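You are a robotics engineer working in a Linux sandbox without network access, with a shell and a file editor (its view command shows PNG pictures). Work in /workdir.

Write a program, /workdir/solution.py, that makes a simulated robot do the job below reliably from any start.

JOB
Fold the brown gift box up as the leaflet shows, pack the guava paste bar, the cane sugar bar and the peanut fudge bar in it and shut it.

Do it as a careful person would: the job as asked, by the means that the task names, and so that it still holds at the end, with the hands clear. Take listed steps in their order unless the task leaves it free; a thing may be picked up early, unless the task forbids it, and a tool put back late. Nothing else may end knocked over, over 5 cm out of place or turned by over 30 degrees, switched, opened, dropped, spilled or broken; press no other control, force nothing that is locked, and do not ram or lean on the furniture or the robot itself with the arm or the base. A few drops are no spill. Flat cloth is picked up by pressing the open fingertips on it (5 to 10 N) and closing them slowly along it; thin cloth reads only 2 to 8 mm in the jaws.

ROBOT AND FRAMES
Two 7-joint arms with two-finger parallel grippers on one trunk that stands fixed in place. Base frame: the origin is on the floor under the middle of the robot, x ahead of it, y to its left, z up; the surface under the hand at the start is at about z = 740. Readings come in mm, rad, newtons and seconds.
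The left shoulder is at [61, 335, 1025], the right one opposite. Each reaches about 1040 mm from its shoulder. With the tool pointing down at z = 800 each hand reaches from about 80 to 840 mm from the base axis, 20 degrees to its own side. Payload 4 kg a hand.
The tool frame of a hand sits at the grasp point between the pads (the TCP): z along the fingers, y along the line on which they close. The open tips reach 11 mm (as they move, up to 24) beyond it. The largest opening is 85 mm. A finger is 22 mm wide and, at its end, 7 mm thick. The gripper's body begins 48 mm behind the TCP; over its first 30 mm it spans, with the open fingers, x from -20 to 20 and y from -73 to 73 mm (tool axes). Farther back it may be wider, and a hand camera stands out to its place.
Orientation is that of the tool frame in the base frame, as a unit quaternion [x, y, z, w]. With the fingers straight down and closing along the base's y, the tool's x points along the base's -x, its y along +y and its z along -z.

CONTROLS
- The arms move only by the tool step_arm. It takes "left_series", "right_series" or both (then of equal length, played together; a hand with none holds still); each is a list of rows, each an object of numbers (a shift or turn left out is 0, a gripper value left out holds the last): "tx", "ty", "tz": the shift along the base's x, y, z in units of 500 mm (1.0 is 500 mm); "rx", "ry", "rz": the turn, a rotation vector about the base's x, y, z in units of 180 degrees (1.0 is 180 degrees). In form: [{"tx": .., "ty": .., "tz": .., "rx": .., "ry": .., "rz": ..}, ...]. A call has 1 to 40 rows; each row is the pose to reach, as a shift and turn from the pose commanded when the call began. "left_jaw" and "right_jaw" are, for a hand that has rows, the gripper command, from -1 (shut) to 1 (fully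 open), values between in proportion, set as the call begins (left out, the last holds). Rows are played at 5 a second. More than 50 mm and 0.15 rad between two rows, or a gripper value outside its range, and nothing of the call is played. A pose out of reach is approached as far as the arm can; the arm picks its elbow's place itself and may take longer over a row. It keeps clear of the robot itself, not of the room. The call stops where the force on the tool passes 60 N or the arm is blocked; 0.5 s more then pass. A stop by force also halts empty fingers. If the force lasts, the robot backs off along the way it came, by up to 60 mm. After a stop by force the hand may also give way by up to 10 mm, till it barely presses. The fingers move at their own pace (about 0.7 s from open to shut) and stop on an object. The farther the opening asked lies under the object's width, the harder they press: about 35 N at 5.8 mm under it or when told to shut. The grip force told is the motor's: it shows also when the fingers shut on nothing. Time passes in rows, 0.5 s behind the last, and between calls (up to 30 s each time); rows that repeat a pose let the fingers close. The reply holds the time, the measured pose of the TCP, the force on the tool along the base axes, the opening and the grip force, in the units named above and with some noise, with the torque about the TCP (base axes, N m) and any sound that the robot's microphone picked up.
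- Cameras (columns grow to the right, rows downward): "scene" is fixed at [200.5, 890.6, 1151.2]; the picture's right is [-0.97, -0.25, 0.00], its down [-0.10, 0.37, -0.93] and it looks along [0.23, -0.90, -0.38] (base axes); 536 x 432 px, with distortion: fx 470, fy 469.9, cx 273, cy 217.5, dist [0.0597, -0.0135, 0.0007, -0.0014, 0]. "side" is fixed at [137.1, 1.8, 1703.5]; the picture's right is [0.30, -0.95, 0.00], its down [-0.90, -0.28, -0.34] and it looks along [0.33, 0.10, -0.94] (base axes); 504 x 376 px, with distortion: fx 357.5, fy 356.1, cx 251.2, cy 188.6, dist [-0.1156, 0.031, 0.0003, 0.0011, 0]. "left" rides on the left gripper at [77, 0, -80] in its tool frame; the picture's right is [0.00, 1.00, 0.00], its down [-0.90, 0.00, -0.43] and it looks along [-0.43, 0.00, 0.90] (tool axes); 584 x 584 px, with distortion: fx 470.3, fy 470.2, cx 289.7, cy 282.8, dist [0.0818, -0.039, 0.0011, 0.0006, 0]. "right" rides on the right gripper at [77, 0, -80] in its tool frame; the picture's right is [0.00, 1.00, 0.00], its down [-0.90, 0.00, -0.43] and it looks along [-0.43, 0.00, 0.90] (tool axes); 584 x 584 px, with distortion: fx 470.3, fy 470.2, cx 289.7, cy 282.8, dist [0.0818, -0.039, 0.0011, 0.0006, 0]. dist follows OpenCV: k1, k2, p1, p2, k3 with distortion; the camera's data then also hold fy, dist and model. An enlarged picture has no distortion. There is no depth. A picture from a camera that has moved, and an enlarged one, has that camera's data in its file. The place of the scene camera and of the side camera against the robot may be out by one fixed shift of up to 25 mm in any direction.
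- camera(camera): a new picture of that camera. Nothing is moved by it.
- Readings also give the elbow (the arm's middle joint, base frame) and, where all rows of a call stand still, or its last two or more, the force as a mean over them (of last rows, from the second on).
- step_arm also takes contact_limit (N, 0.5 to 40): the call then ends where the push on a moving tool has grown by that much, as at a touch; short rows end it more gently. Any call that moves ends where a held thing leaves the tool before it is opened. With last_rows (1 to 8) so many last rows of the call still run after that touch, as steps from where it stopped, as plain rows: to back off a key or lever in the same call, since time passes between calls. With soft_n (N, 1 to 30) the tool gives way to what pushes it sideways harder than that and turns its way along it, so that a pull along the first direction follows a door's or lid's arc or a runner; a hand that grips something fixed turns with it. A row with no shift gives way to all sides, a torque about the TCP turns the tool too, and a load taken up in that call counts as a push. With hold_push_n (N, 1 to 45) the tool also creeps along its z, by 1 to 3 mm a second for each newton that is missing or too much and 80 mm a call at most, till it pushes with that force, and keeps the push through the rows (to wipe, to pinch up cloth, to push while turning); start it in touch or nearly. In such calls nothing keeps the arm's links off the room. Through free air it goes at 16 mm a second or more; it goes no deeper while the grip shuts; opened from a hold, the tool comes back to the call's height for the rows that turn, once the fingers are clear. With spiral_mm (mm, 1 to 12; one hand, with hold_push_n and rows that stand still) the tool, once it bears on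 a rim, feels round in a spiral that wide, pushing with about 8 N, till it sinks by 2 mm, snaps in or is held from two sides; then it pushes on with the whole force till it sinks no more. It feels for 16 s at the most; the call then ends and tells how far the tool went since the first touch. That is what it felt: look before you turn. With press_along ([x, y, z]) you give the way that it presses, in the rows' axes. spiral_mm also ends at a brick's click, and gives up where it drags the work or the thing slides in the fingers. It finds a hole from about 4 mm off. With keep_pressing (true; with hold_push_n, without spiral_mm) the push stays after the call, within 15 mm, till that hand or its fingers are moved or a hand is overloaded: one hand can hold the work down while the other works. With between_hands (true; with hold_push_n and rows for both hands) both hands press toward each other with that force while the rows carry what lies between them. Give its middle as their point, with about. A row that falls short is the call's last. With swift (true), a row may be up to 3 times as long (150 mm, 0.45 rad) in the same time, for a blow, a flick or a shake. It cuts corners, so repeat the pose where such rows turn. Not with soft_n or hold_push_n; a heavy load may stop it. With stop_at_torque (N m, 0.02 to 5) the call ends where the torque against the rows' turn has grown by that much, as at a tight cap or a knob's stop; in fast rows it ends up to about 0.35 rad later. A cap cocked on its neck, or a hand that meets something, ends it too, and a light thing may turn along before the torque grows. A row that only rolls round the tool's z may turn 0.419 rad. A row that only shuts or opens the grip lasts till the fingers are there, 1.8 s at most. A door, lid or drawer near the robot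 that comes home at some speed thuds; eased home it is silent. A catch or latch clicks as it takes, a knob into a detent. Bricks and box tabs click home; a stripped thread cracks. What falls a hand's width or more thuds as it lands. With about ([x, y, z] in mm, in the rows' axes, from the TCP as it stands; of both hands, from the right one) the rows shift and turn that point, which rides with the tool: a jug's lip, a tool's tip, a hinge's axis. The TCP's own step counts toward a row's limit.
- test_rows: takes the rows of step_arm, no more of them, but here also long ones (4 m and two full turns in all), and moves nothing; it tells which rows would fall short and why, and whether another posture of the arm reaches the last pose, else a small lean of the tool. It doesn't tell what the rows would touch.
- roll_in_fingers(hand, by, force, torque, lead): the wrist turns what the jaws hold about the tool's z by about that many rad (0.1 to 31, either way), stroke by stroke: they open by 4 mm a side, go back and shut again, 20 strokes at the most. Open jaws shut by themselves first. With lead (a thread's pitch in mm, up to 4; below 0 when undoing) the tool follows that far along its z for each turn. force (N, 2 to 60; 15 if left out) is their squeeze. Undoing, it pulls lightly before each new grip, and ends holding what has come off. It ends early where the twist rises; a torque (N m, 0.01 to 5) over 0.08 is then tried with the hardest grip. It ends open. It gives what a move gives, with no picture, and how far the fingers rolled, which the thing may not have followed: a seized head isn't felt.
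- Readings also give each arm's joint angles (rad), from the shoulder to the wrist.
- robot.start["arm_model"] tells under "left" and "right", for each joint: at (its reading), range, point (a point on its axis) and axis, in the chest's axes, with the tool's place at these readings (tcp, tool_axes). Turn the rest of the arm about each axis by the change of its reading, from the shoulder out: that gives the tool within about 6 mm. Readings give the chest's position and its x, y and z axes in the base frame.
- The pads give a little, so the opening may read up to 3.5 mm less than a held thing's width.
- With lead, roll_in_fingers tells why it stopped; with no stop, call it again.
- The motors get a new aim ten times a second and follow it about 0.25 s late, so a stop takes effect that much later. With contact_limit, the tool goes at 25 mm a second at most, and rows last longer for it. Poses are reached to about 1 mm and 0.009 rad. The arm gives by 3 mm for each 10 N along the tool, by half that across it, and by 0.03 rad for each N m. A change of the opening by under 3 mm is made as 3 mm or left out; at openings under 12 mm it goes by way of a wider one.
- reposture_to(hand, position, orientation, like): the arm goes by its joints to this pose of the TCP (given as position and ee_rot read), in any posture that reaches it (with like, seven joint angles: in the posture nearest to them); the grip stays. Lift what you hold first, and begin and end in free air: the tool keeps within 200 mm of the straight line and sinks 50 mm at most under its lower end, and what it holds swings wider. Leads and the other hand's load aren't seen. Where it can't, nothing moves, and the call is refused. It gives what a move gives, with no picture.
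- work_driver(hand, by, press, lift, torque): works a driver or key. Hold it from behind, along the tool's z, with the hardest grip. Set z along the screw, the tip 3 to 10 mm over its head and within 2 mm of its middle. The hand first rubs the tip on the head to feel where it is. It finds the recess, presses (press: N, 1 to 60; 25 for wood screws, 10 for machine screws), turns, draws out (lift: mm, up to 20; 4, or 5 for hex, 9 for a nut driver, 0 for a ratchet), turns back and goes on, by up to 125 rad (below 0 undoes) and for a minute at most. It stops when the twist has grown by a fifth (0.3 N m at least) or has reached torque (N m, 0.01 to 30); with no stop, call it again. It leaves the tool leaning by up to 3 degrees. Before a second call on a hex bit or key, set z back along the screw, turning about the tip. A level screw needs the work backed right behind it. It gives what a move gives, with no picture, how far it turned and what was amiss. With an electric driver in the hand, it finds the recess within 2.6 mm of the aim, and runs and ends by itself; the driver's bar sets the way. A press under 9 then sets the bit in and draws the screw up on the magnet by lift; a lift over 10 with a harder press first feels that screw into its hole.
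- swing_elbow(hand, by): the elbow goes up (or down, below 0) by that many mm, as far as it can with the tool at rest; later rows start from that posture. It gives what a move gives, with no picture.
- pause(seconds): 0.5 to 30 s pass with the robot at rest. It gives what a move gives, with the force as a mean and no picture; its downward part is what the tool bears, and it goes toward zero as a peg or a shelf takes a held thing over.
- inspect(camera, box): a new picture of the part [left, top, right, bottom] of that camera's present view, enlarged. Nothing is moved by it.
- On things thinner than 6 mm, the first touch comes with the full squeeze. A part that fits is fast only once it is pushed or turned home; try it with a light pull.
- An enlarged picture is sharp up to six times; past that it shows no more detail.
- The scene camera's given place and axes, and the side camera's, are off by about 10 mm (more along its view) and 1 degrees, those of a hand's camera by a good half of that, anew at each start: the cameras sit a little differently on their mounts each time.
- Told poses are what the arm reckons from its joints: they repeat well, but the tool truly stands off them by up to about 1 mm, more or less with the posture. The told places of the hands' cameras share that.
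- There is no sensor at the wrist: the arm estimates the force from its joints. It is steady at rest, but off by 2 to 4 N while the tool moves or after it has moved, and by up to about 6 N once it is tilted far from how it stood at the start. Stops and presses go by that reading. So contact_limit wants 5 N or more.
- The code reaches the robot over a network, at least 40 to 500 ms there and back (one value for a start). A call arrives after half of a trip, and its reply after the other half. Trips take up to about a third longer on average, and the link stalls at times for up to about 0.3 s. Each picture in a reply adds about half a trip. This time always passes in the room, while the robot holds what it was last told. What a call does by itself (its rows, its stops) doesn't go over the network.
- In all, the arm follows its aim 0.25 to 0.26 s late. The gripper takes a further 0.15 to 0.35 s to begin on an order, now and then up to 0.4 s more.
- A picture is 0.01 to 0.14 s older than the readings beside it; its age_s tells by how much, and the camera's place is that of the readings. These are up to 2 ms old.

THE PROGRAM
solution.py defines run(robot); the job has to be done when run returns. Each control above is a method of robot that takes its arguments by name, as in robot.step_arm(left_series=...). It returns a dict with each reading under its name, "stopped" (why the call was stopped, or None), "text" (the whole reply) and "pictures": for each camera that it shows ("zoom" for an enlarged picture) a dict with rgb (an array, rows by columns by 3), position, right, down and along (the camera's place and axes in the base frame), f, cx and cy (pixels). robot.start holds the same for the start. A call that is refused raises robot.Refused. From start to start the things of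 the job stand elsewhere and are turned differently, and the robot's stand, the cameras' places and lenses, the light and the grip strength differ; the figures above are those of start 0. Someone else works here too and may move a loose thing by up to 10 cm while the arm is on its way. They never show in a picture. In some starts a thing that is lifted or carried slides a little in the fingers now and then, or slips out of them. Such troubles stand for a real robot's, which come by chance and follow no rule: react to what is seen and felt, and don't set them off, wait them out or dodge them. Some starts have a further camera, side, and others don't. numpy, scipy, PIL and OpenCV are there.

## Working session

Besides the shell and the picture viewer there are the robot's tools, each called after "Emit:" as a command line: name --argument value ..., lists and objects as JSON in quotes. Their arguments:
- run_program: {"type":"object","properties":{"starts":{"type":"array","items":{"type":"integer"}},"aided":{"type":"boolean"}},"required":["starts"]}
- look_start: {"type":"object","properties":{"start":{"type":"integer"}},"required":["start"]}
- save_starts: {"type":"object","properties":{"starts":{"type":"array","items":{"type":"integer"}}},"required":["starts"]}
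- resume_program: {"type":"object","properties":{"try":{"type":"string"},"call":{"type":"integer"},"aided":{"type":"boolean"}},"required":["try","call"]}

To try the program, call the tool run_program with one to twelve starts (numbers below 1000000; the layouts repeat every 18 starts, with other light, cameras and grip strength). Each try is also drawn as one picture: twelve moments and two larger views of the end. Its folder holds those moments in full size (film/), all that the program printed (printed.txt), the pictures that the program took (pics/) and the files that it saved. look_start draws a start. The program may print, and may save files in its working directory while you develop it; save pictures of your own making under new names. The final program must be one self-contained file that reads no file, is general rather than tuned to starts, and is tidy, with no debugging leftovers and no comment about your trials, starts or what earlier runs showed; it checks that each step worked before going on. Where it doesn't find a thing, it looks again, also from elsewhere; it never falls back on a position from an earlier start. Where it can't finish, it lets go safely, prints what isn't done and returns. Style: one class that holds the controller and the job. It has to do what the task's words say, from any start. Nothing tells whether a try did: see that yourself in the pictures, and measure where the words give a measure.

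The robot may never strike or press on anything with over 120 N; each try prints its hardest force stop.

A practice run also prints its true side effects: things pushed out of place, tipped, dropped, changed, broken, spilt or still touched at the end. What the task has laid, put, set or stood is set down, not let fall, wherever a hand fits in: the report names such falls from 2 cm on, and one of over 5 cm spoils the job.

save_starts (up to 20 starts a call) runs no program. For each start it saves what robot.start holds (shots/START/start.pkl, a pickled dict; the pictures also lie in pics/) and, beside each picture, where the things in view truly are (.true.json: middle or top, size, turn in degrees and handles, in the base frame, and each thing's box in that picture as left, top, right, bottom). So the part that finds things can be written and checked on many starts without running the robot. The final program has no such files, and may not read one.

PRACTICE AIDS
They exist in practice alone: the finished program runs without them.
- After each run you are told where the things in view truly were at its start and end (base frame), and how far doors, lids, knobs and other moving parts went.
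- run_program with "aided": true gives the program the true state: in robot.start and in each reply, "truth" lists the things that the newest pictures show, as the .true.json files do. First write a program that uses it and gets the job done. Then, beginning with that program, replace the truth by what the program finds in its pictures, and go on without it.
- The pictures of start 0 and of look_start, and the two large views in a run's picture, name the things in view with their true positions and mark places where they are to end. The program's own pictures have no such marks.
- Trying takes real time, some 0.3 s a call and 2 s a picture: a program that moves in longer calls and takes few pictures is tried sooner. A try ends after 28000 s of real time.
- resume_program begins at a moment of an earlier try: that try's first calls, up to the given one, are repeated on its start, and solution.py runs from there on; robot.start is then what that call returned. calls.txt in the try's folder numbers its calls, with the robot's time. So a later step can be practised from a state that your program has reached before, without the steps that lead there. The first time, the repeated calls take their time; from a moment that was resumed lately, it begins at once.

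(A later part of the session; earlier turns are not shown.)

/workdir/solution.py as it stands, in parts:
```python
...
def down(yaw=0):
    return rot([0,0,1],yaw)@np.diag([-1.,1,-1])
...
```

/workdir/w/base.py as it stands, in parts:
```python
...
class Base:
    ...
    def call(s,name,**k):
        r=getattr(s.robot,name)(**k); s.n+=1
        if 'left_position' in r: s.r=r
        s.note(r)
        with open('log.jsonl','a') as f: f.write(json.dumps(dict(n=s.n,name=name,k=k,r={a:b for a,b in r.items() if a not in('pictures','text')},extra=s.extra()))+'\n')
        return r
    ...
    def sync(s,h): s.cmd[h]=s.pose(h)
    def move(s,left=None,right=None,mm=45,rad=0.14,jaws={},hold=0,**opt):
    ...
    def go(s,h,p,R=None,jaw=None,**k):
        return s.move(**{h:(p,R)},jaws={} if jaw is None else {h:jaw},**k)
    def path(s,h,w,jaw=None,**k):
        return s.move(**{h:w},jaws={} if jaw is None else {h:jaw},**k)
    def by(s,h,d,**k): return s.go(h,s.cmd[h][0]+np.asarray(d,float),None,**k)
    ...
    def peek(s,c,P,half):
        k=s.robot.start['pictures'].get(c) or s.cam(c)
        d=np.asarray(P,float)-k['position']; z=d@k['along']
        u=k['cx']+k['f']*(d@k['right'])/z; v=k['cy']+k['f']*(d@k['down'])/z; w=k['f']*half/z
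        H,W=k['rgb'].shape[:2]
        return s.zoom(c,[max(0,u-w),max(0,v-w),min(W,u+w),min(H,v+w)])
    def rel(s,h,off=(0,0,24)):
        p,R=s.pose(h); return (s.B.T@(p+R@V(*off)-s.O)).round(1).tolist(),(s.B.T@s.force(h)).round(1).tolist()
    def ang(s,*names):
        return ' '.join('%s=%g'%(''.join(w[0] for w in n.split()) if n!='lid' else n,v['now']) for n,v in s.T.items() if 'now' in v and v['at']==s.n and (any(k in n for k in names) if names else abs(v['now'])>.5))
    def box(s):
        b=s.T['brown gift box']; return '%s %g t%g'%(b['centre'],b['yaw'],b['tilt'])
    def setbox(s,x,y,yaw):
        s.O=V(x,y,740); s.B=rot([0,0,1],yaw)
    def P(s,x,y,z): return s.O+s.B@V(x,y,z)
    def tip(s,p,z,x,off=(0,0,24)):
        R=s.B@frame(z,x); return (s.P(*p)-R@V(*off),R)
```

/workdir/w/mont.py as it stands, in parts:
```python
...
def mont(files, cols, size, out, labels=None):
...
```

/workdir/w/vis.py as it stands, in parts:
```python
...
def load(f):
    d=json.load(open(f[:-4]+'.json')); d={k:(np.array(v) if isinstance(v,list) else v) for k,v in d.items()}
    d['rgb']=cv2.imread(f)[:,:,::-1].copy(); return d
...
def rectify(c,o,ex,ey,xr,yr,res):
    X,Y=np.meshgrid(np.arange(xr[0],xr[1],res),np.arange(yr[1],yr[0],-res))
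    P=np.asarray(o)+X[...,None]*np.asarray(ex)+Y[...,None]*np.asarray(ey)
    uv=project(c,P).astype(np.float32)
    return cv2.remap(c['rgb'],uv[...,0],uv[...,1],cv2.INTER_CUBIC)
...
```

```bash
cd /workdir; cat w/e9.py; cat w/kin.py; cat w/vis.py; cat w/mont.py; cat w/mk.sh
```

```text
def run(robot):
    s=Base(robot); s.setbox(449,45.7,-90.7)
    x,off=(0,-1,0),(-11,0,24)
    def Z(l): return (0,np.sin(np.radians(l)),-np.cos(np.radians(l)))
    s.move(left=s.tip((25,42,20),(0.45,-0.45,-0.77),(-1,1,0)),right=s.tip((25,-126,20),Z(0),x,off),jaws={'left':0,'right':0},hold=2)
    s.by('left',(0,0,-20),contact_limit=6,mm=2)
    s.go('left',*s.cmd['left'],hold=4,hold_push_n=25,keep_pressing=True,press_along=[0,0,-1])
    s.peek('side',s.P(0,-80,20),100)
    s.go('right',*s.tip((25,-125,0),Z(-3),x,off),hold=1)
    s.go('right',*s.tip((25,-110,0),Z(-3),x,off),mm=1.5,contact_limit=6); e=s.rel('right',off)[0][1]
    s.O=s.P(0,e+119.3,0)
    def at(a,r,l): return s.tip((25,-56-r*np.cos(np.radians(a)),r*np.sin(np.radians(a))),Z(l),x,off)
    s.go('right',*at(0,57,-3),mm=3,hold=1)
    s.path('right',[at(a,57,min(35,2.8*a-3)) for a in (2,4,6,8,10,14,18,22,26,30,35,40,45)],mm=5,hold=1); print(45,*s.rel('right',off),s.ang(),s.box())
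    s.go('right',*at(20,85,35),hold=2); s.path('right',[at(8,80,35),at(5,55,35)],hold=1)
    s.path('right',[at(a,52,min(35,95-a)) for a in range(10,91,10)],hold=15)
    s.go('right',*at(25,55,35))
    s.sync('left'); s.by('left',(0,0,60))
    s.go('left',*s.tip((-180,0,50),(0.2,0,-1),(-1,0,0),(0,0,11)),jaw=85)
    s.by('left',(0,0,-38)); s.by('left',(0,0,-20),contact_limit=6,mm=2)
    s.go('left',*s.cmd['left'],hold=4,hold_push_n=15,keep_pressing=True,press_along=[0,0,-1]); print(s.box())
    def l(a): return min(35,95-a) if a<105 else max(-10,-10+(a-105)/4)
    def at(a,r,l): 
        o=(-11,0,24) if a<100 else (-11,0,24)
        return s.tip((25,-56-r*np.cos(np.radians(a))-1*np.sin(np.radians(a)),1+r*np.sin(np.radians(a))-np.cos(np.radians(a))),Z(l),x,o)
    for top,wait in ((120,6),(135,6),(145,6),(155,6),(165,6),(172,6)):
        s.path('right',[at(a,50,l(a)) for a in list(range(30,top,5))+[top]],hold=1); a1=s.ang(); f=s.rel('right',off)
        if wait: s.call('pause',seconds=wait)
        s.path('right',[at(a,50,l(a)) for a in range(top,29,-15)],hold=2); print(top,wait,*f,a1,'-> ',s.ang(),s.box())
    s.peek('scene',s.P(0,-50,30),130)
import numpy as np, pickle
from scipy.spatial.transform import Rotation as Rot
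class Arm:
    def __init__(s,m,chest):
        s.q0=np.array(m['at']); s.P=np.array(m['point'])+chest; s.A=np.array(m['axis']); s.A/=np.linalg.norm(s.A,axis=1)[:,None]
        s.t=np.array(m['tcp'])+chest; s.R=np.array(m['tool_axes']).T; s.lim=np.array(m['range'])
    def fk(s,q):
        R=np.eye(3); t=np.zeros(3); P=[];A=[]
        for i in range(7):
            P.append(R@s.P[i]+t); A.append(R@s.A[i])
            Q=Rot.from_rotvec(s.A[i]*(q[i]-s.q0[i])).as_matrix()
            t=t+R@(s.P[i]-Q@s.P[i]); R=R@Q
        return R@s.t+t,R@s.R,np.array(P),np.array(A)
    def jac(s,q):
        p,R,P,A=s.fk(q); return p,R,np.vstack([np.cross(A,p-P).T/1000,A.T]),P
    def ik(s,q,pt,Rt,it=4,W=None,pull=None,gain=0):
        q=np.array(q,float); W=np.ones(7) if W is None else W
        for _ in range(it):
            p,R,J,P=s.jac(q); e=np.r_[(pt-p)/1000,Rot.from_matrix(Rt@R.T).as_rotvec()]
            Jp=(J*W).T@np.linalg.inv((J*W)@J.T+1e-6*np.eye(6))
            q=q+Jp@e
            if pull is not None: q=q+gain*(np.eye(7)-Jp@J)@(pull-q)
        return q
def arms(start):
    s=pickle.load(open(f'/workdir/shots/{start%18}/start.pkl','rb'))
    return {h:Arm(s['arm_model'][h],np.array(s['chest position'])) for h in('left','right')},s
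import numpy as np, cv2, json
def load(f):
    d=json.load(open(f[:-4]+'.json')); d={k:(np.array(v) if isinstance(v,list) else v) for k,v in d.items()}
    d['rgb']=cv2.imread(f)[:,:,::-1].copy(); return d
def project(c,P):
    d=np.asarray(P,float)-c['position']; z=d@c['along']
    x=d@c['right']/z; y=d@c['down']/z
    if 'dist' in c:
        k1,k2,p1,p2,k3=c['dist']; r=x*x+y*y; g=1+r*(k1+r*(k2+r*k3))
        x,y=x*g+2*p1*x*y+p2*(r+2*x*x),y*g+p1*(r+2*y*y)+2*p2*x*y
    return np.stack([c['cx']+c['f']*x,c['cy']+c.get('fy',c['f'])*y],-1)
def rectify(c,o,ex,ey,xr,yr,res):
    X,Y=np.meshgrid(np.arange(xr[0],xr[1],res),np.arange(yr[1],yr[0],-res))
    P=np.asarray(o)+X[...,None]*np.asarray(ex)+Y[...,None]*np.asarray(ey)
    uv=project(c,P).astype(np.float32)
    return cv2.remap(c['rgb'],uv[...,0],uv[...,1],cv2.INTER_CUBIC)
def grid(im,xr,yr,res,step=10):
    im=im.copy(); ov=im.copy()
    for x in range(int(np.ceil(xr[0]/step))*step,int(xr[1]),step):
        u=int(round((x-xr[0])/res)); cv2.line(ov,(u,0),(u,im.shape[0]),(255,255,255),1)
        if x%(2*step)==0: cv2.putText(im,str(x),(u+2,12),0,0.4,(255,255,0),1)
    for y in range(int(np.ceil(yr[0]/step))*step,int(yr[1]),step):
        v=int(round((yr[1]-y)/res)); cv2.line(ov,(0,v),(im.shape[1],v),(255,255,255),1)
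        if y%(2*step)==0: cv2.putText(im,str(y),(2,v-2),0,0.4,(255,255,0),1)
    return cv2.addWeighted(im,0.75,ov,0.25,0)
import sys, cv2, numpy as np
def mont(files, cols, size, out, labels=None):
    ims=[]
    for i,f in enumerate(files):
        im=cv2.imread(f) if isinstance(f,str) else f
        if im is None: im=np.zeros((size[1],size[0],3),np.uint8)
        s=min(size[0]/im.shape[1],size[1]/im.shape[0])
        im=cv2.resize(im,None,fx=s,fy=s,interpolation=cv2.INTER_AREA if s<1 else cv2.INTER_CUBIC)
        c=np.zeros((size[1],size[0],3),np.uint8); c[:im.shape[0],:im.shape[1]]=im[:size[1],:size[0]]
        cv2.putText(c,str(labels[i] if labels else i),(4,16),0,0.55,(0,255,255),2)
        ims.append(c)
    while len(ims)%cols: ims.append(np.zeros_like(ims[0]))
    cv2.imwrite(out,np.vstack([np.hstack(ims[i:i+cols]) for i in range(0,len(ims),cols)]))
if __name__=='__main__':
    fs=sys.argv[5:]
    mont(fs,int(sys.argv[2]),(int(sys.argv[3]),int(sys.argv[4])),sys.argv[1],[f.split('/')[-1][:-4] for f in fs])
#!/bin/bash
cd /workdir; cat w/base.py "$@" > solution.py; python3 -m py_compile solution.py
```

View /workdir/start0/pics/000_side.png

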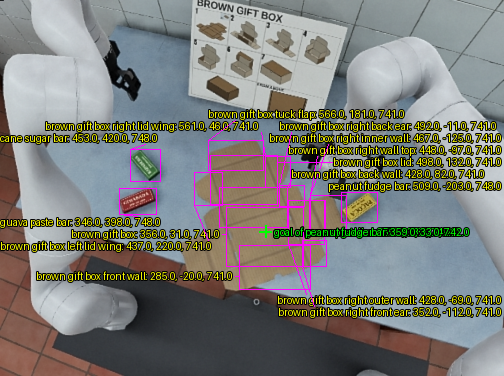

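View /workdir/runs/013_start8/film.png

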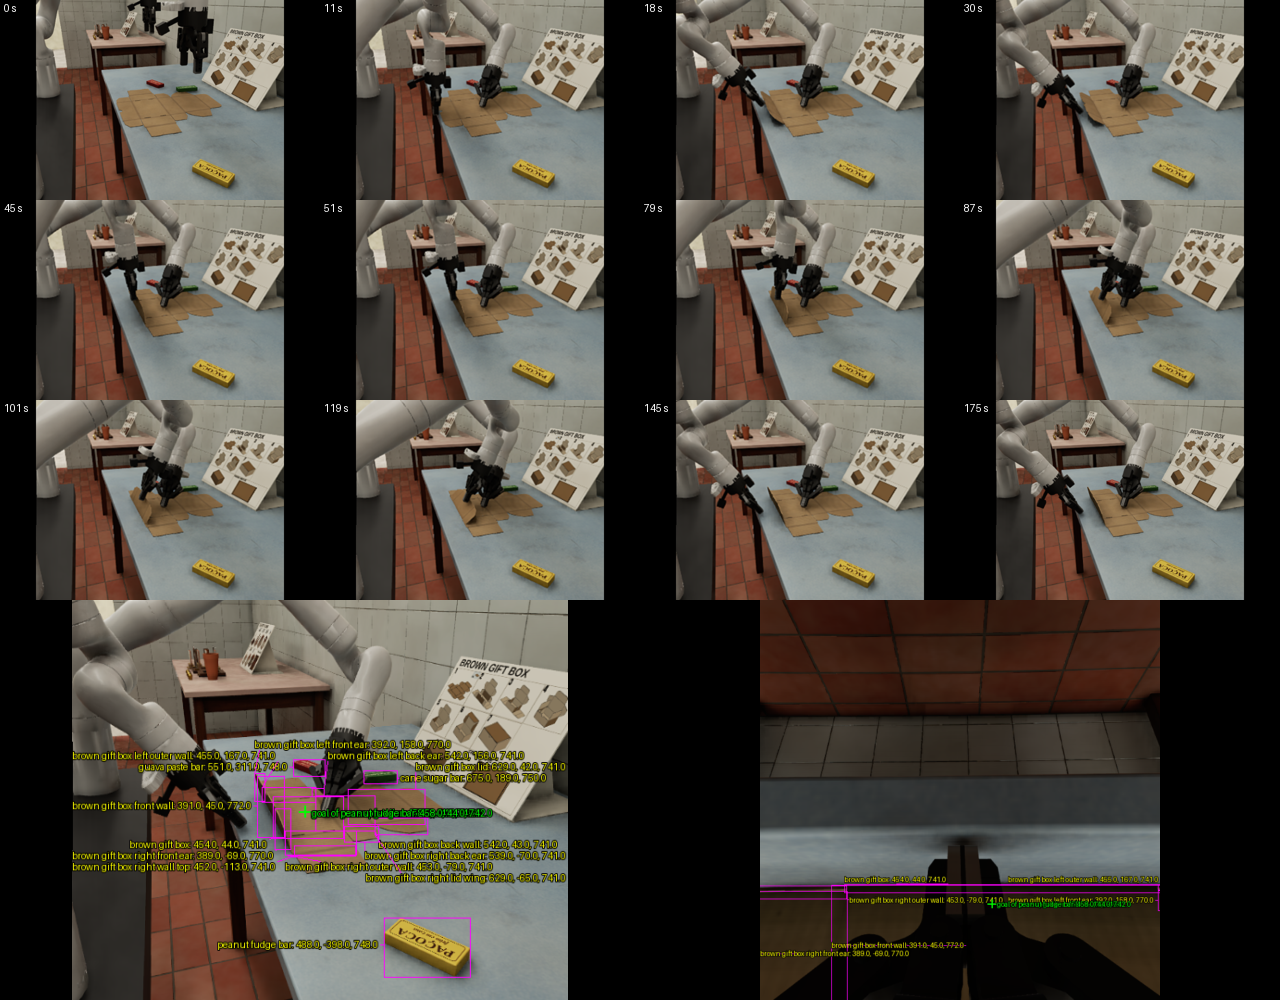

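```bash
cd /workdir; ls runs/002_start8/pics runs/003_start8/pics | head -50; cat runs/013_start8/printed.txt | head -60; cat shots/8/pics/*side.true.json | head -c 5000
```

```text
runs/002_start8/pics:
000_left.json
000_left.png
000_right.json
000_right.png
000_scene.json
000_scene.png
000_side.json
000_side.png
001_zoom.json
001_zoom.png
002_zoom.json
002_zoom.png
003_zoom.json
003_zoom.png
004_zoom.json
004_zoom.png
005_zoom.json
005_zoom.png
006_zoom.json
006_zoom.png

runs/003_start8/pics:
000_left.json
000_left.png
000_right.json
000_right.png
000_scene.json
000_scene.png
000_side.json
000_side.png
003_right.json
003_right.png
006_right.json
006_right.png
008_right.json
008_right.png
010_right.json
010_right.png
013_right.json
013_right.png
015_right.json
015_right.png
022_right.json
022_right.png
024_right.json
024_right.png
026_right.json
026_right.png
029_right.json
45 [24.3, -98.6, 42.6] [-0.3, -6.3, 1.8] fw=40.7 [454.0, 45.0, 741.0] -91 t0
  back fw=15.3
  under fw=15.3
60 0 [24.8, -82.3, 45.1] [0.4, -2.8, 0.0] fw=55.5 ->  fw=25.4 [454.0, 45.0, 741.0] -91 t0
75 0 [25.3, -69.5, 50.1] [0.9, -1.3, 1.1] fw=70.4 ->  fw=33.8 [454.0, 45.0, 741.0] -91 t0
90 0 [25.0, -56.5, 51.7] [1.8, -0.4, -0.9] fw=84.9 ->  fw=42.1 [454.0, 45.0, 741.0] -91 t0
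90 5 [24.7, -55.9, 52.7] [4.1, -0.9, 0.2] fw=85.7 ->  fw=48 [454.0, 45.0, 741.0] -91 t0
90 20 [24.8, -56.3, 52.4] [0.8, -1.6, 1.6] fw=85.2 ->  fw=48.5 [454.0, 45.0, 741.0] -91 t0
105 0 [24.7, -42.8, 50.9] [-0.1, -1.4, 1.8] fw=100.8 ->  fw=52.6 [454.0, 44.0, 741.0] -91 t0
120 0 [24.7, -30.6, 45.7] [2.3, -1.5, -0.6] fw=115.9 ->  fw=59.4 [454.0, 44.0, 741.0] -91 t0
120 5 [24.9, -30.1, 45.5] [2.1, -0.3, 0.6] fw=116.5 ->  fw=67.5 [454.0, 44.0, 741.0] -91 t0
135 0 [24.1, -20.3, 40.3] [5.9, -6.8, 8.9] fw=128.9 ->  fw=71.3 [454.0, 44.0, 741.0] -91 t0
150 0 [22.7, -13.9, 34.4] [9.9, -14.1, 15.2] rfe=-2.5 fw=139.1 lfe=-2.5 ->  rfe=-1.1 fw=76.9 lfe=-1.1 [454.0, 44.0, 741.0] -91 t0
  20s rfe=-1.1 fw=76.9 lfe=-1.1
  50s rfe=-1.1 fw=76.9 lfe=-1.1
{"time_s": 0.0, "things": [{"name": "brown gift box", "centre": [449.0, 46.0, 741.0], "size": [181.0, 112.0, 2.0], "yaw": -91.0, "tilt": 0, "foot_top_z": [740.0, 742.0], "box": [181, 201, 256, 250]}, {"name": "guava paste bar", "centre": [551.0, 311.0, 748.0], "size": [95.0, 40.0, 17.0], "yaw": -66.0, "tilt": 0, "foot_top_z": [740.0, 757.0], "box": [106, 166, 144, 192]}, {"name": "brown gift box inside", "top": [453.0, 46.0, 742.0], "size": [142.0, 86.0], "yaw": -91.0}, {"name": "cane sugar bar", "centre": [671.0, 189.0, 750.0], "size": [95.0, 40.0, 17.0], "yaw": 176.0, "tilt": 4, "foot_top_z": [740.0, 760.0], "box": [164, 124, 187, 159]}, {"name": "peanut fudge bar", "centre": [488.0, -398.0, 748.0], "size": [95.0, 40.0, 17.0], "yaw": 123.0, "tilt": 0, "foot_top_z": [740.0, 757.0], "box": [372, 206, 411, 238]}, {"name": "brown gift box right inner wall", "centre": [447.0, -146.0, 741.0], "handles": [[446.0, -169.0, 741.0]], "moves": "turns", "axis": [-1.0, 0.01, 0.0], "pivot": [447.0, -114.0, 741.0], "now": -0.0, "shut_open": [90.0, 0.0], "box":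 [280, 210, 307, 252]}, {"name": "brown gift box right wall top", "centre": [447.0, -112.0, 741.0], "moves": "turns", "axis": [-1.0, 0.01, 0.0], "pivot": [447.0, -109.0, 741.0], "now": -0.0, "shut_open": [90.0, 0.0], "box": [278, 210, 282, 251]}, {"name": "brown gift box right outer wall", "centre": [447.0, -77.0, 741.0], "moves": "turns", "axis": [-1.0, 0.01, 0.0], "pivot": [448.0, -45.0, 741.0], "now": -0.0, "shut_open": [90.0, 0.0], "box": [252, 207, 281, 252]}, {"name": "brown gift box right back ear", "centre": [534.0, -69.0, 741.0], "handles": [[530.0, -88.0, 741.0]], "moves": "turns", "axis": [-1.0, 0.01, 0.0], "pivot": [536.0, -44.0, 741.0], "now": 0.0, "shut_open": [90.0, 0.0], "box": [256, 184, 276, 208]}, {"name": "brown gift box left inner wall", "centre": [451.0, 237.0, 741.0], "handles": [[452.0, 261.0, 741.0]], "moves": "turns", "axis": [1.0, -0.01, 0.0], "pivot": [451.0, 205.0, 741.0], "now": 0.0, "shut_open": [90.0, 0.0], "box": [132, 198, 162, 240]}, {"name": "brown gift box right lid wing", "centre": [624.0, -63.0, 741.0], "handles": [[634.0, -87.0, 741.0]], "moves": "turns", "axis": [-1.0, 0.01, 0.0], "pivot": [622.0, -39.0, 741.0], "now": 0.0, "shut_open": [90.0, 0.0], "box": [256, 148, 279, 183]}, {"name": "brown gift box left wall top", "centre": [451.0, 203.0, 741.0], "moves": "turns", "axis": [1.0, -0.01, 0.0], "pivot": [451.0, 200.0, 741.0], "now": 0.0, "shut_open": [90.0, 0.0], "box": [155, 200, 164, 240]}, {"name": "brown gift box right front ear", "centre": [361.0, -67.0, 741.0], "handles": [[365.0, -86.0, 741.0]], "moves": "turns", "axis": [-1.0, 0.01, 0.0], "pivot": [359.0, -42.0, 741.0], "now": -0.0, "shut_open": [90.0, 0.0], "box": [249, 250, 272, 274]}, {"name": "brown gift box left back ear", "centre": [537.0, 158.0, 741.0], "handles":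 [[533.0, 177.0, 741.0]], "moves": "turns", "axis": [1.0, -0.01, 0.0], "pivot": [539.0, 133.0, 741.0], "now": 0.0, "shut_open": [90.0, 0.0], "box": [170, 178, 192, 201]}, {"name": "brown gift box left outer wall", "centre": [451.0, 169.0, 741.0], "moves": "turns", "axis": [1.0, -0.01, 0.0], "pivot": [450.0, 136.0, 741.0], "now": 0.0, "shut_open": [90.0, 0.0], "box": [157, 198, 188, 243]}, {"name": "brown gift box left lid wing", "centre": [626.0, 150.0, 741.0], "handles": [[638.0, 174.0, 741.0]], "moves": "turns", "axis": [1.0, -0.01, 0.0], "pivot": [624.0, 126.0, 741.0], "now": -0.0, "shut_open": [90.0, 0.0], "box": [176, 143, 199, 177]}]}
```

```bash
cd /workdir; python3 w/mont.py w/a.png 3 500 400 runs/002_start8/pics/00[1-6]_zoom.png
```

```text
(no output)
```

View /workdir/w/a.png

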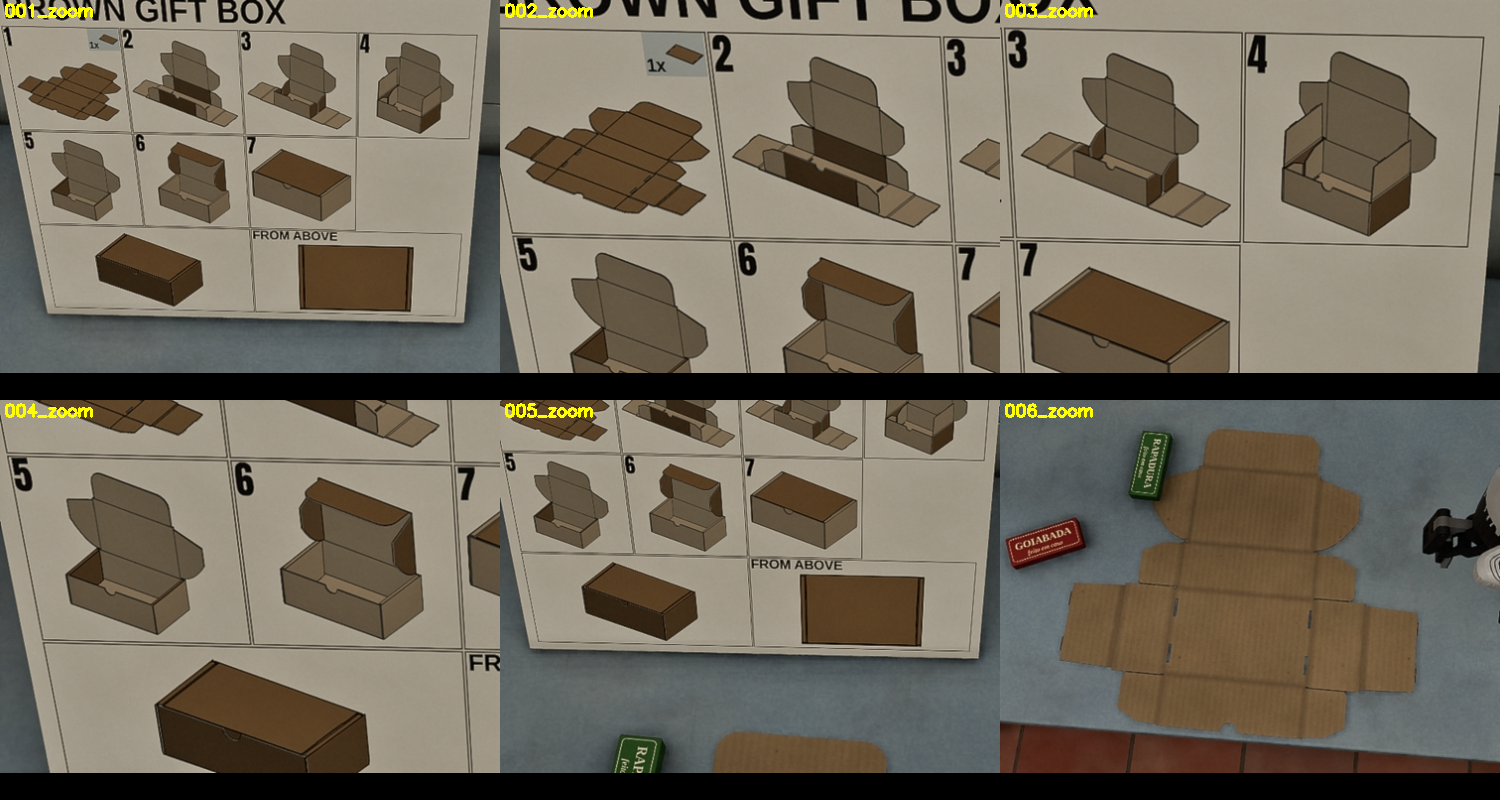

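```bash
cd /workdir; grep -ho '"foot_top_z": \[[0-9.]*' shots/*/pics/*side.true.json | sort | uniq -c; cat > w/e10.py <<'EOF'
def run(robot):
    s=Base(robot); s.setbox(449,45.7,-90.7)
    x,off=(0,-1,0),(-11,0,24)
    def Z(l): return (0,np.sin(np.radians(l)),-np.cos(np.radians(l)))
    def hold(p,xd,n=20):
        s.go('left',*s.tip((p[0],p[1],14),(0,0,-1),xd,(0,0,11)),jaw=85,hold=1)
        s.by('left',(0,0,-20),contact_limit=6,mm=2)
        s.go('left',*s.cmd['left'],hold=4,hold_push_n=n,keep_pressing=True,press_along=[0,0,-1])
    s.move(left=s.tip((0,90,60),(0,0,-1),(0,1,0),(0,0,11)),right=s.tip((25,-128,20),Z(0),x,off),jaws={'left':85,'right':0},hold=2)
    hold((0,90),(0,1,0)); print('held',s.rel('left',(0,0,11)))
    s.peek('side',s.P(0,-80,20),100)
    s.by('right',(0,0,-12)); s.by('right',(0,0,-15),contact_limit=5,mm=1.5); z0=s.rel('right')[0][2]; print('table',s.rel('right'))
    s.go('right',*s.tip((25,-126,z0+2),Z(-3),x,off),hold=1); s.sync('right')
    s.go('right',*s.tip((25,-125,z0-0.3),Z(-3),x,off),hold=1); print(s.rel('right',off))
    s.go('right',*s.tip((25,-110,z0-0.3),Z(-3),x,off),mm=1.5,contact_limit=6); e=s.rel('right',off)[0][1]; print('edge',s.rel('right',off))
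    def at(a,r,l): return s.tip((25,e+63.3-r*np.cos(np.radians(a)),z0-0.3+r*np.sin(np.radians(a))),Z(l),x,off)
    s.go('right',*at(0,57,-3),mm=3,hold=2); print('pre',s.rel('right',off))
    s.path('right',[at(a,57,min(35,2.8*a-3)) for a in (2,4,6,8,10,14,18,22,26,30,35,40,45)],mm=5,hold=1); print(45,*s.rel('right',off),s.ang(),s.box())
    s.go('right',*at(20,85,35),hold=2); print(s.ang())
    s.sync('left'); s.by('left',(0,0,60))
    s.go('left',*s.tip((-195,0,60),(0,0,-1),(-1,0,0),(0,0,11)),jaw=85)
    hold((-195,0),(-1,0,0),15); print(s.box())
    s.path('right',[at(14,80,35),at(14,55,35)],hold=1)
    def l(a): return min(35,115-a) if a<115 else 0
    def at(a,r,l): 
        return s.tip((45,-56-r*np.cos(np.radians(a))-1*np.sin(np.radians(a)),1+r*np.sin(np.radians(a))-np.cos(np.radians(a))),Z(l),x,off)
    for top,wait in ((120,6),(135,6),(145,6),(155,6),(165,6),(172,6)):
        s.path('right',[at(a,50,l(a)) for a in list(range(30,top,10))+[top]],hold=1); a1=s.ang(); f=s.rel('right',off)
        if wait: s.call('pause',seconds=wait)
        s.path('right',[at(a,50,l(a)) for a in range(top,29,-15)],hold=2); print(top,wait,*f,a1,'-> ',s.ang(),s.box())
    s.peek('scene',s.P(0,-50,30),130)
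EOF
w/mk.sh w/e10.py
```

```text
     70 "foot_top_z": [740.0
      4 "foot_top_z": [742.0
```

Emit:
run_program --starts '[8]' --aided true

```text
start 8: the program ran to its end; ended at 121 s after 38 calls; force stops 0; side effects: sweets box left inner is still touched; picture: runs/016_start8/film.png
truly, at the start (base frame, mm): brown gift box middle [449.0, 46.0, 741.0], turned -91.0 degrees; guava paste bar middle [551.0, 311.0, 748.0], turned -66.0 degrees; brown gift box inside top [453.0, 46.0, 742.0], turned -91.0 degrees; cane sugar bar middle [671.0, 189.0, 750.0], turned 176.0 degrees; peanut fudge bar middle [488.0, -398.0, 748.0], turned 123.0 degrees; brown gift box right inner wall middle [447.0, -146.0, 741.0], turned to -0.0 degrees (shut 90.0, open 0.0); brown gift box right wall top middle [447.0, -112.0, 741.0], turned to -0.0 degrees (shut 90.0, open 0.0); brown gift box right outer wall middle [447.0, -77.0, 741.0], turned to -0.0 degrees (shut 90.0, open 0.0); brown gift box right back ear middle [534.0, -69.0, 741.0], turned to 0.0 degrees (shut 90.0, open 0.0); brown gift box left inner wall middle [451.0, 237.0, 741.0], turned to 0.0 degrees (shut 90.0, open 0.0); brown gift box right lid wing middle [624.0, -63.0, 741.0], turned to 0.0 degrees (shut 90.0, open 0.0); brown gift box left wall top middle [451.0, 203.0, 741.0], turned to 0.0 degrees (shut 90.0, open 0.0); brown gift box right front ear middle [361.0, -67.0, 741.0], turned to -0.0 degrees (shut 90.0, open 0.0); brown gift box left back ear middle [537.0, 158.0, 741.0], turned to 0.0 degrees (shut 90.0, open 0.0); brown gift box left outer wall middle [451.0, 169.0, 741.0], turned to 0.0 degrees (shut 90.0, open 0.0); brown gift box left lid wing middle [626.0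, 150.0, 741.0], turned to -0.0 degrees (shut 90.0, open 0.0)
truly, at the end (base frame, mm): brown gift box middle [456.0, 46.0, 741.0], turned -90.0 degrees; guava paste bar middle [551.0, 311.0, 748.0], turned -66.0 degrees; brown gift box inside top [460.0, 46.0, 742.0], turned -90.0 degrees; cane sugar bar middle [675.0, 194.0, 750.0], turned 177.0 degrees; peanut fudge bar middle [488.0, -398.0, 748.0], turned 123.0 degrees; brown gift box left inner wall middle [455.0, 237.0, 741.0], turned to 0.2 degrees (shut 90.0, open 0.0); brown gift box left wall top middle [455.0, 203.0, 741.0], turned to -0.2 degrees (shut 90.0, open 0.0); brown gift box left outer wall middle [455.0, 169.0, 741.0], turned to -0.0 degrees (shut 90.0, open 0.0); brown gift box front wall middle [405.0, 46.0, 772.0], turned to 98.6 degrees (shut 90.0, open 0.0); brown gift box right front ear middle [390.0, -62.0, 773.0], turned to -40.5 degrees (shut 90.0, open 0.0); brown gift box left front ear middle [388.0, 153.0, 773.0], turned to -40.5 degrees (shut 90.0, open 0.0); brown gift box left back ear middle [542.0, 160.0, 741.0], turned to 0.3 degrees (shut 90.0, open 0.0); brown gift box right outer wall middle [457.0, -77.0, 741.0], turned to -0.0 degrees (shut 90.0, open 0.0); brown gift box right wall top middle [458.0, -111.0, 741.0], turned to 0.0 degrees (shut 90.0, open 0.0); brown gift box right inner wall middle [458.0, -145.0, 741.0], turned to -0.0 degrees (shut 90.0, open 0.0); brown gift box left lid wing middle [631.0, 154.0, 741.0], turned to -0.0 degrees (shut 90.0, open 0.0)
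truly, parts that move: brown gift box right inner wall turns from 90 (shut) to 0 (open) degrees: -0 at the start, -0 to -0 on the way, -0 at the end; brown gift box right wall top turns from 90 (shut) to 0 (open) degrees: -0 at the start, -0 to -0 on the way, 0 at the end; brown gift box right outer wall turns from 90 (shut) to 0 (open) degrees: -0 at the start, -0 to 0.1 on the way, -0 at the end; brown gift box right back ear turns from 90 (shut) to 0 (open) degrees: 0 at the start, 0 to 0 on the way, 0 at the end; brown gift box left inner wall turns from 90 (shut) to 0 (open) degrees: 0 at the start, 0 to 0.2 on the way, 0.2 at the end; brown gift box right lid wing turns from 90 (shut) to 0 (open) degrees: 0 at the start, 0 to 0.1 on the way, 0.1 at the end; brown gift box left wall top turns from 90 (shut) to 0 (open) degrees: 0 at the start, -0.2 to 0 on the way, -0.2 at the end; brown gift box right front ear turns from 90 (shut) to 0 (open) degrees: -0 at the start, -74.9 to -0 on the way, -40.5 at the end
held ([0.5, 90.6, 1.4], [-3.9, -6.1, 20.8])
table ([25.2, -139.7, 0.1], [0.7, 0.0, 0.5])
([25.3, -125.6, -0.0], [2.7, 1.2, 1.5])
edge ([25.6, -116.6, -0.0], [1.2, 1.3, 0.0])
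pre ([24.8, -115.6, -0.3], [2.8, -8.1, 5.2])
45 [23.8, -97.8, 41.0] [2.8, -8.6, 4.9] fw=39.3 [456.0, 44.0, 741.0] -91 t0
fw=14.7
[450.0, 46.0, 741.0] -91 t0
120 6 [45.0, -31.7, 44.6] [1.2, -2.9, 1.0] fw=111.6 ->  fw=63 [456.0, 46.0, 741.0] -89 t0
135 6 [44.9, -21.0, 37.3] [0.5, -1.2, 2.8] fw=127.5 ->  fw=74.2 [456.0, 46.0, 741.0] -90 t0
145 6 [44.3, -15.1, 30.8] [1.0, -1.4, 3.9] rfe=-1 fw=138.5 lfe=-1 ->  rfe=-1.4 fw=82 lfe=-1.4 [456.0, 46.0, 741.0] -90 t0
155 6 [44.2, -11.0, 26.5] [2.5, -2.6, 6.9] rfe=-7.1 fw=146 lfe=-7.1 ->  rfe=-3 fw=88.1 lfe=-3 [456.0, 46.0, 741.0] -90 t0
165 6 [44.2, -9.0, 22.3] [6.1, -6.1, 16.1] rfe=-15 fw=151.4 lfe=-15 ->  rfe=-22.3 fw=93.8 lfe=-22.3 [456.0, 46.0, 741.0] -90 t0
172 6 [44.3, -7.0, 17.6] [4.8, -4.9, 18.8] rfe=-35.4 fw=158.1 lfe=-35.5 ->  rfe=-40.5 fw=98.6 lfe=-40.5 [456.0, 46.0, 741.0] -90 t0
```

View /workdir/runs/016_start8/film.png

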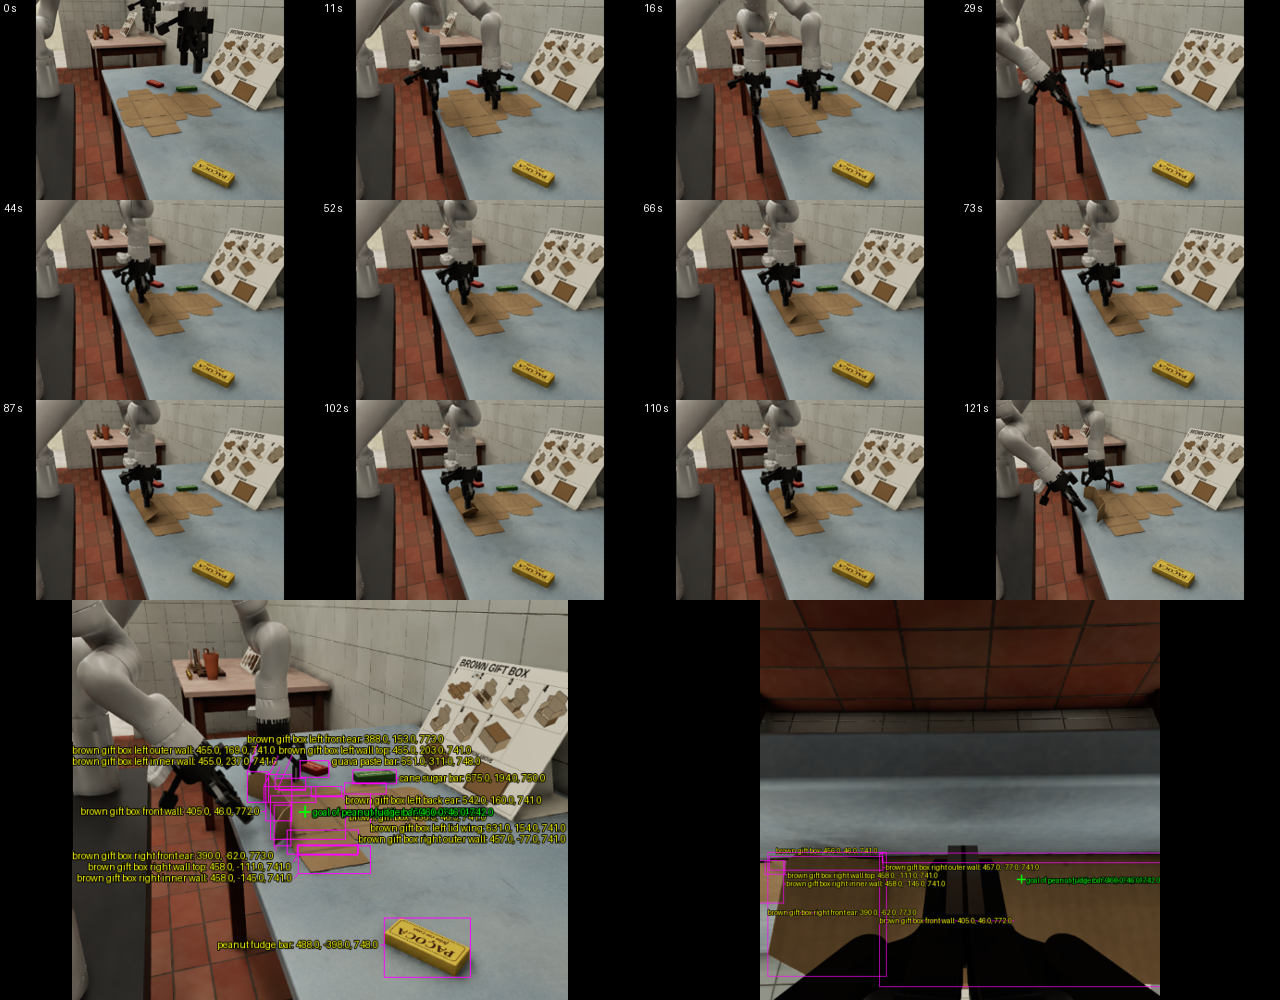

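```bash
cd /workdir
python3 - <<'EOF'
import json
for l in open('/workdir/runs/016_start8/log.jsonl'):
    d=json.loads(l); r=d['r']
    if 'left_position' in r and d['n']<24:
        b=[t for t in r.get('truth',[]) if t['name']=='brown gift box']
        print(d['n'],r['time'],r['left_position'],r['left_wrist_force'],r['right_position'],r['right_wrist_force'],b and b[0]['centre'])
EOF
```

```text
1 5.6 [539.0, 44.8, 810.9] [1.5, -2.0, 1.0] [309.9, 22.3, 784.3] [-0.3, -0.6, 2.1] [449.0, 46.0, 741.0]
2 6.8 [539.1, 44.7, 764.9] [0.4, -1.1, 0.0] [309.9, 22.1, 784.3] [-0.4, -0.6, 2.2] [449.0, 46.0, 741.0]
3 9.2 [539.0, 44.8, 752.9] [1.1, -0.3, 2.1] [309.9, 22.2, 784.3] [-0.4, -0.8, 2.1] [449.0, 46.0, 741.0]
4 10.8 [539.6, 44.1, 752.4] [-6.1, 4.0, 20.8] [309.6, 22.2, 784.5] [-0.3, -0.7, 2.2] [450.0, 45.0, 741.0]
6 11.8 [539.6, 44.1, 752.4] [-5.8, 3.8, 21.1] [309.1, 22.2, 772.0] [0.0, -1.1, 0.0] [450.0, 45.0, 741.0]
7 13.9 [539.7, 44.0, 752.4] [-5.7, 3.6, 20.8] [309.1, 22.3, 764.1] [0.0, -0.7, 0.5] [450.0, 45.0, 741.0]
8 14.9 [539.7, 44.0, 752.4] [-5.5, 3.5, 20.6] [313.8, 22.1, 766.4] [1.0, -2.0, 0.4] [450.0, 45.0, 741.0]
9 15.9 [539.7, 44.0, 752.4] [-5.6, 3.6, 20.7] [313.4, 22.2, 764.5] [1.2, -2.7, 1.5] [450.0, 45.0, 741.0]
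10 18.7 [542.5, 43.0, 752.2] [-1.1, 0.9, 18.1] [322.6, 21.8, 764.6] [1.3, -1.2, 0.0] [453.0, 44.0, 741.0]
11 20.3 [543.0, 43.1, 752.4] [-0.1, 0.9, 19.0] [323.4, 22.5, 764.3] [-8.1, -2.7, 5.2] [453.0, 44.0, 741.0]
12 23.9 [546.1, 43.3, 752.3] [2.9, 1.2, 19.7] [328.1, 23.3, 794.3] [-8.6, -2.7, 4.9] [456.0, 44.0, 741.0]
13 25.1 [546.1, 43.3, 752.3] [2.7, 1.1, 20.3] [293.0, 22.9, 781.7] [1.6, -0.9, -0.2] [456.0, 44.0, 741.0]
14 26.1 [539.0, 44.7, 798.9] [3.1, 0.2, 0.4] [293.3, 23.1, 781.7] [1.6, -0.9, -0.3] [450.0, 46.0, 741.0]
15 29.1 [444.8, 242.0, 797.6] [-1.1, -2.2, -0.8] [293.3, 23.0, 781.7] [1.7, -1.0, -0.4] [450.0, 46.0, 741.0]
16 30.3 [444.7, 241.8, 752.4] [0.8, -2.3, 3.8] [293.2, 23.0, 781.7] [1.7, -1.2, -0.3] [450.0, 46.0, 741.0]
17 31.5 [444.7, 241.8, 752.5] [0.2, -1.8, 2.5] [293.2, 23.0, 781.7] [1.9, -1.0, -0.4] [450.0, 46.0, 741.0]
18 33.1 [444.9, 241.9, 751.9] [-1.6, -1.0, 16.6] [293.0, 23.0, 781.8] [1.8, -0.9, -0.3] [450.0, 46.0, 741.0]
19 34.3 [445.1, 241.8, 752.0] [-0.6, -1.6, 14.3] [319.5, 21.7, 766.5] [0.6, -0.5, 0.4] [451.0, 46.0, 741.0]
20 37.8 [446.2, 241.2, 752.0] [0.2, -2.2, 15.7] [405.6, 1.1, 808.5] [-2.9, -1.2, 1.0] [456.0, 46.0, 741.0]
21 44.4 [446.2, 241.2, 752.0] [0.3, -2.2, 15.8] [405.4, 1.5, 808.5] [-2.8, -1.0, 1.0] [456.0, 46.0, 741.0]
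22 47.8 [446.2, 241.2, 752.0] [0.0, -2.3, 15.4] [326.5, 2.7, 778.2] [1.5, -1.0, 0.6] [456.0, 46.0, 741.0]
23 51.7 [446.2, 241.2, 752.0] [0.3, -2.4, 15.3] [416.3, 1.2, 801.2] [-1.2, -0.5, 2.8] [456.0, 46.0, 741.0]
```

```bash
cd /workdir
python3 - <<'EOF'
import json,numpy as np
from scipy.spatial.transform import Rotation as Rot
for l in open('/workdir/runs/016_start8/log.jsonl'):
    d=json.loads(l); r=d['r']
    if 'left_position' in r and d['n'] in (3,12,18,19,20,22):
        R=Rot.from_quat(r['left_ee_rot']).as_matrix(); print(d['n'],np.degrees(np.arctan2(R[1,0],R[0,0])).round(1),R[:,2].round(3),r['left_moment'])
import sys; sys.path.insert(0,'w')
import vis,cv2,mont
ims=[]
for i in range(18):
    c=vis.load(f'shots/{i}/pics/000_side.png')
    im=vis.rectify(c,(0,0,740),(0,-1,0),(1,0,0),(-800,800),(100,1000),4)
    im=np.ascontiguousarray(im[:,:,::-1])
    for x in range(200,1000,100): cv2.line(im,(0,(1000-x)//4),(8,(1000-x)//4),(0,255,255),1); cv2.line(im,(196,(1000-x)//4),(204,(1000-x)//4),(0,255,255),1)
    for y in (-600,-400,400,600): cv2.line(im,((800+y)//4,110),((800+y)//4,140),(0,255,255),1)
    ims.append(im)
mont.mont(ims,4,(400,225),'w/a.png')
EOF
```

```text
3 -0.7 [ 0. -0. -1.] [0.11, 0.15, 0.01]
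12 -0.7 [ 0.016 -0.004 -1.   ] [0.19, 0.11, -0.17]
18 89.2 [ 0.004 -0.016 -1.   ] [0.09, 0.17, -0.01]
19 89.3 [ 0.004 -0.016 -1.   ] [0.14, 0.18, 0.04]
20 89.8 [ 0.004 -0.016 -1.   ] [0.09, 0.23, 0.3]
22 89.7 [ 0.004 -0.016 -1.   ] [0.11, 0.2, 0.28]
```

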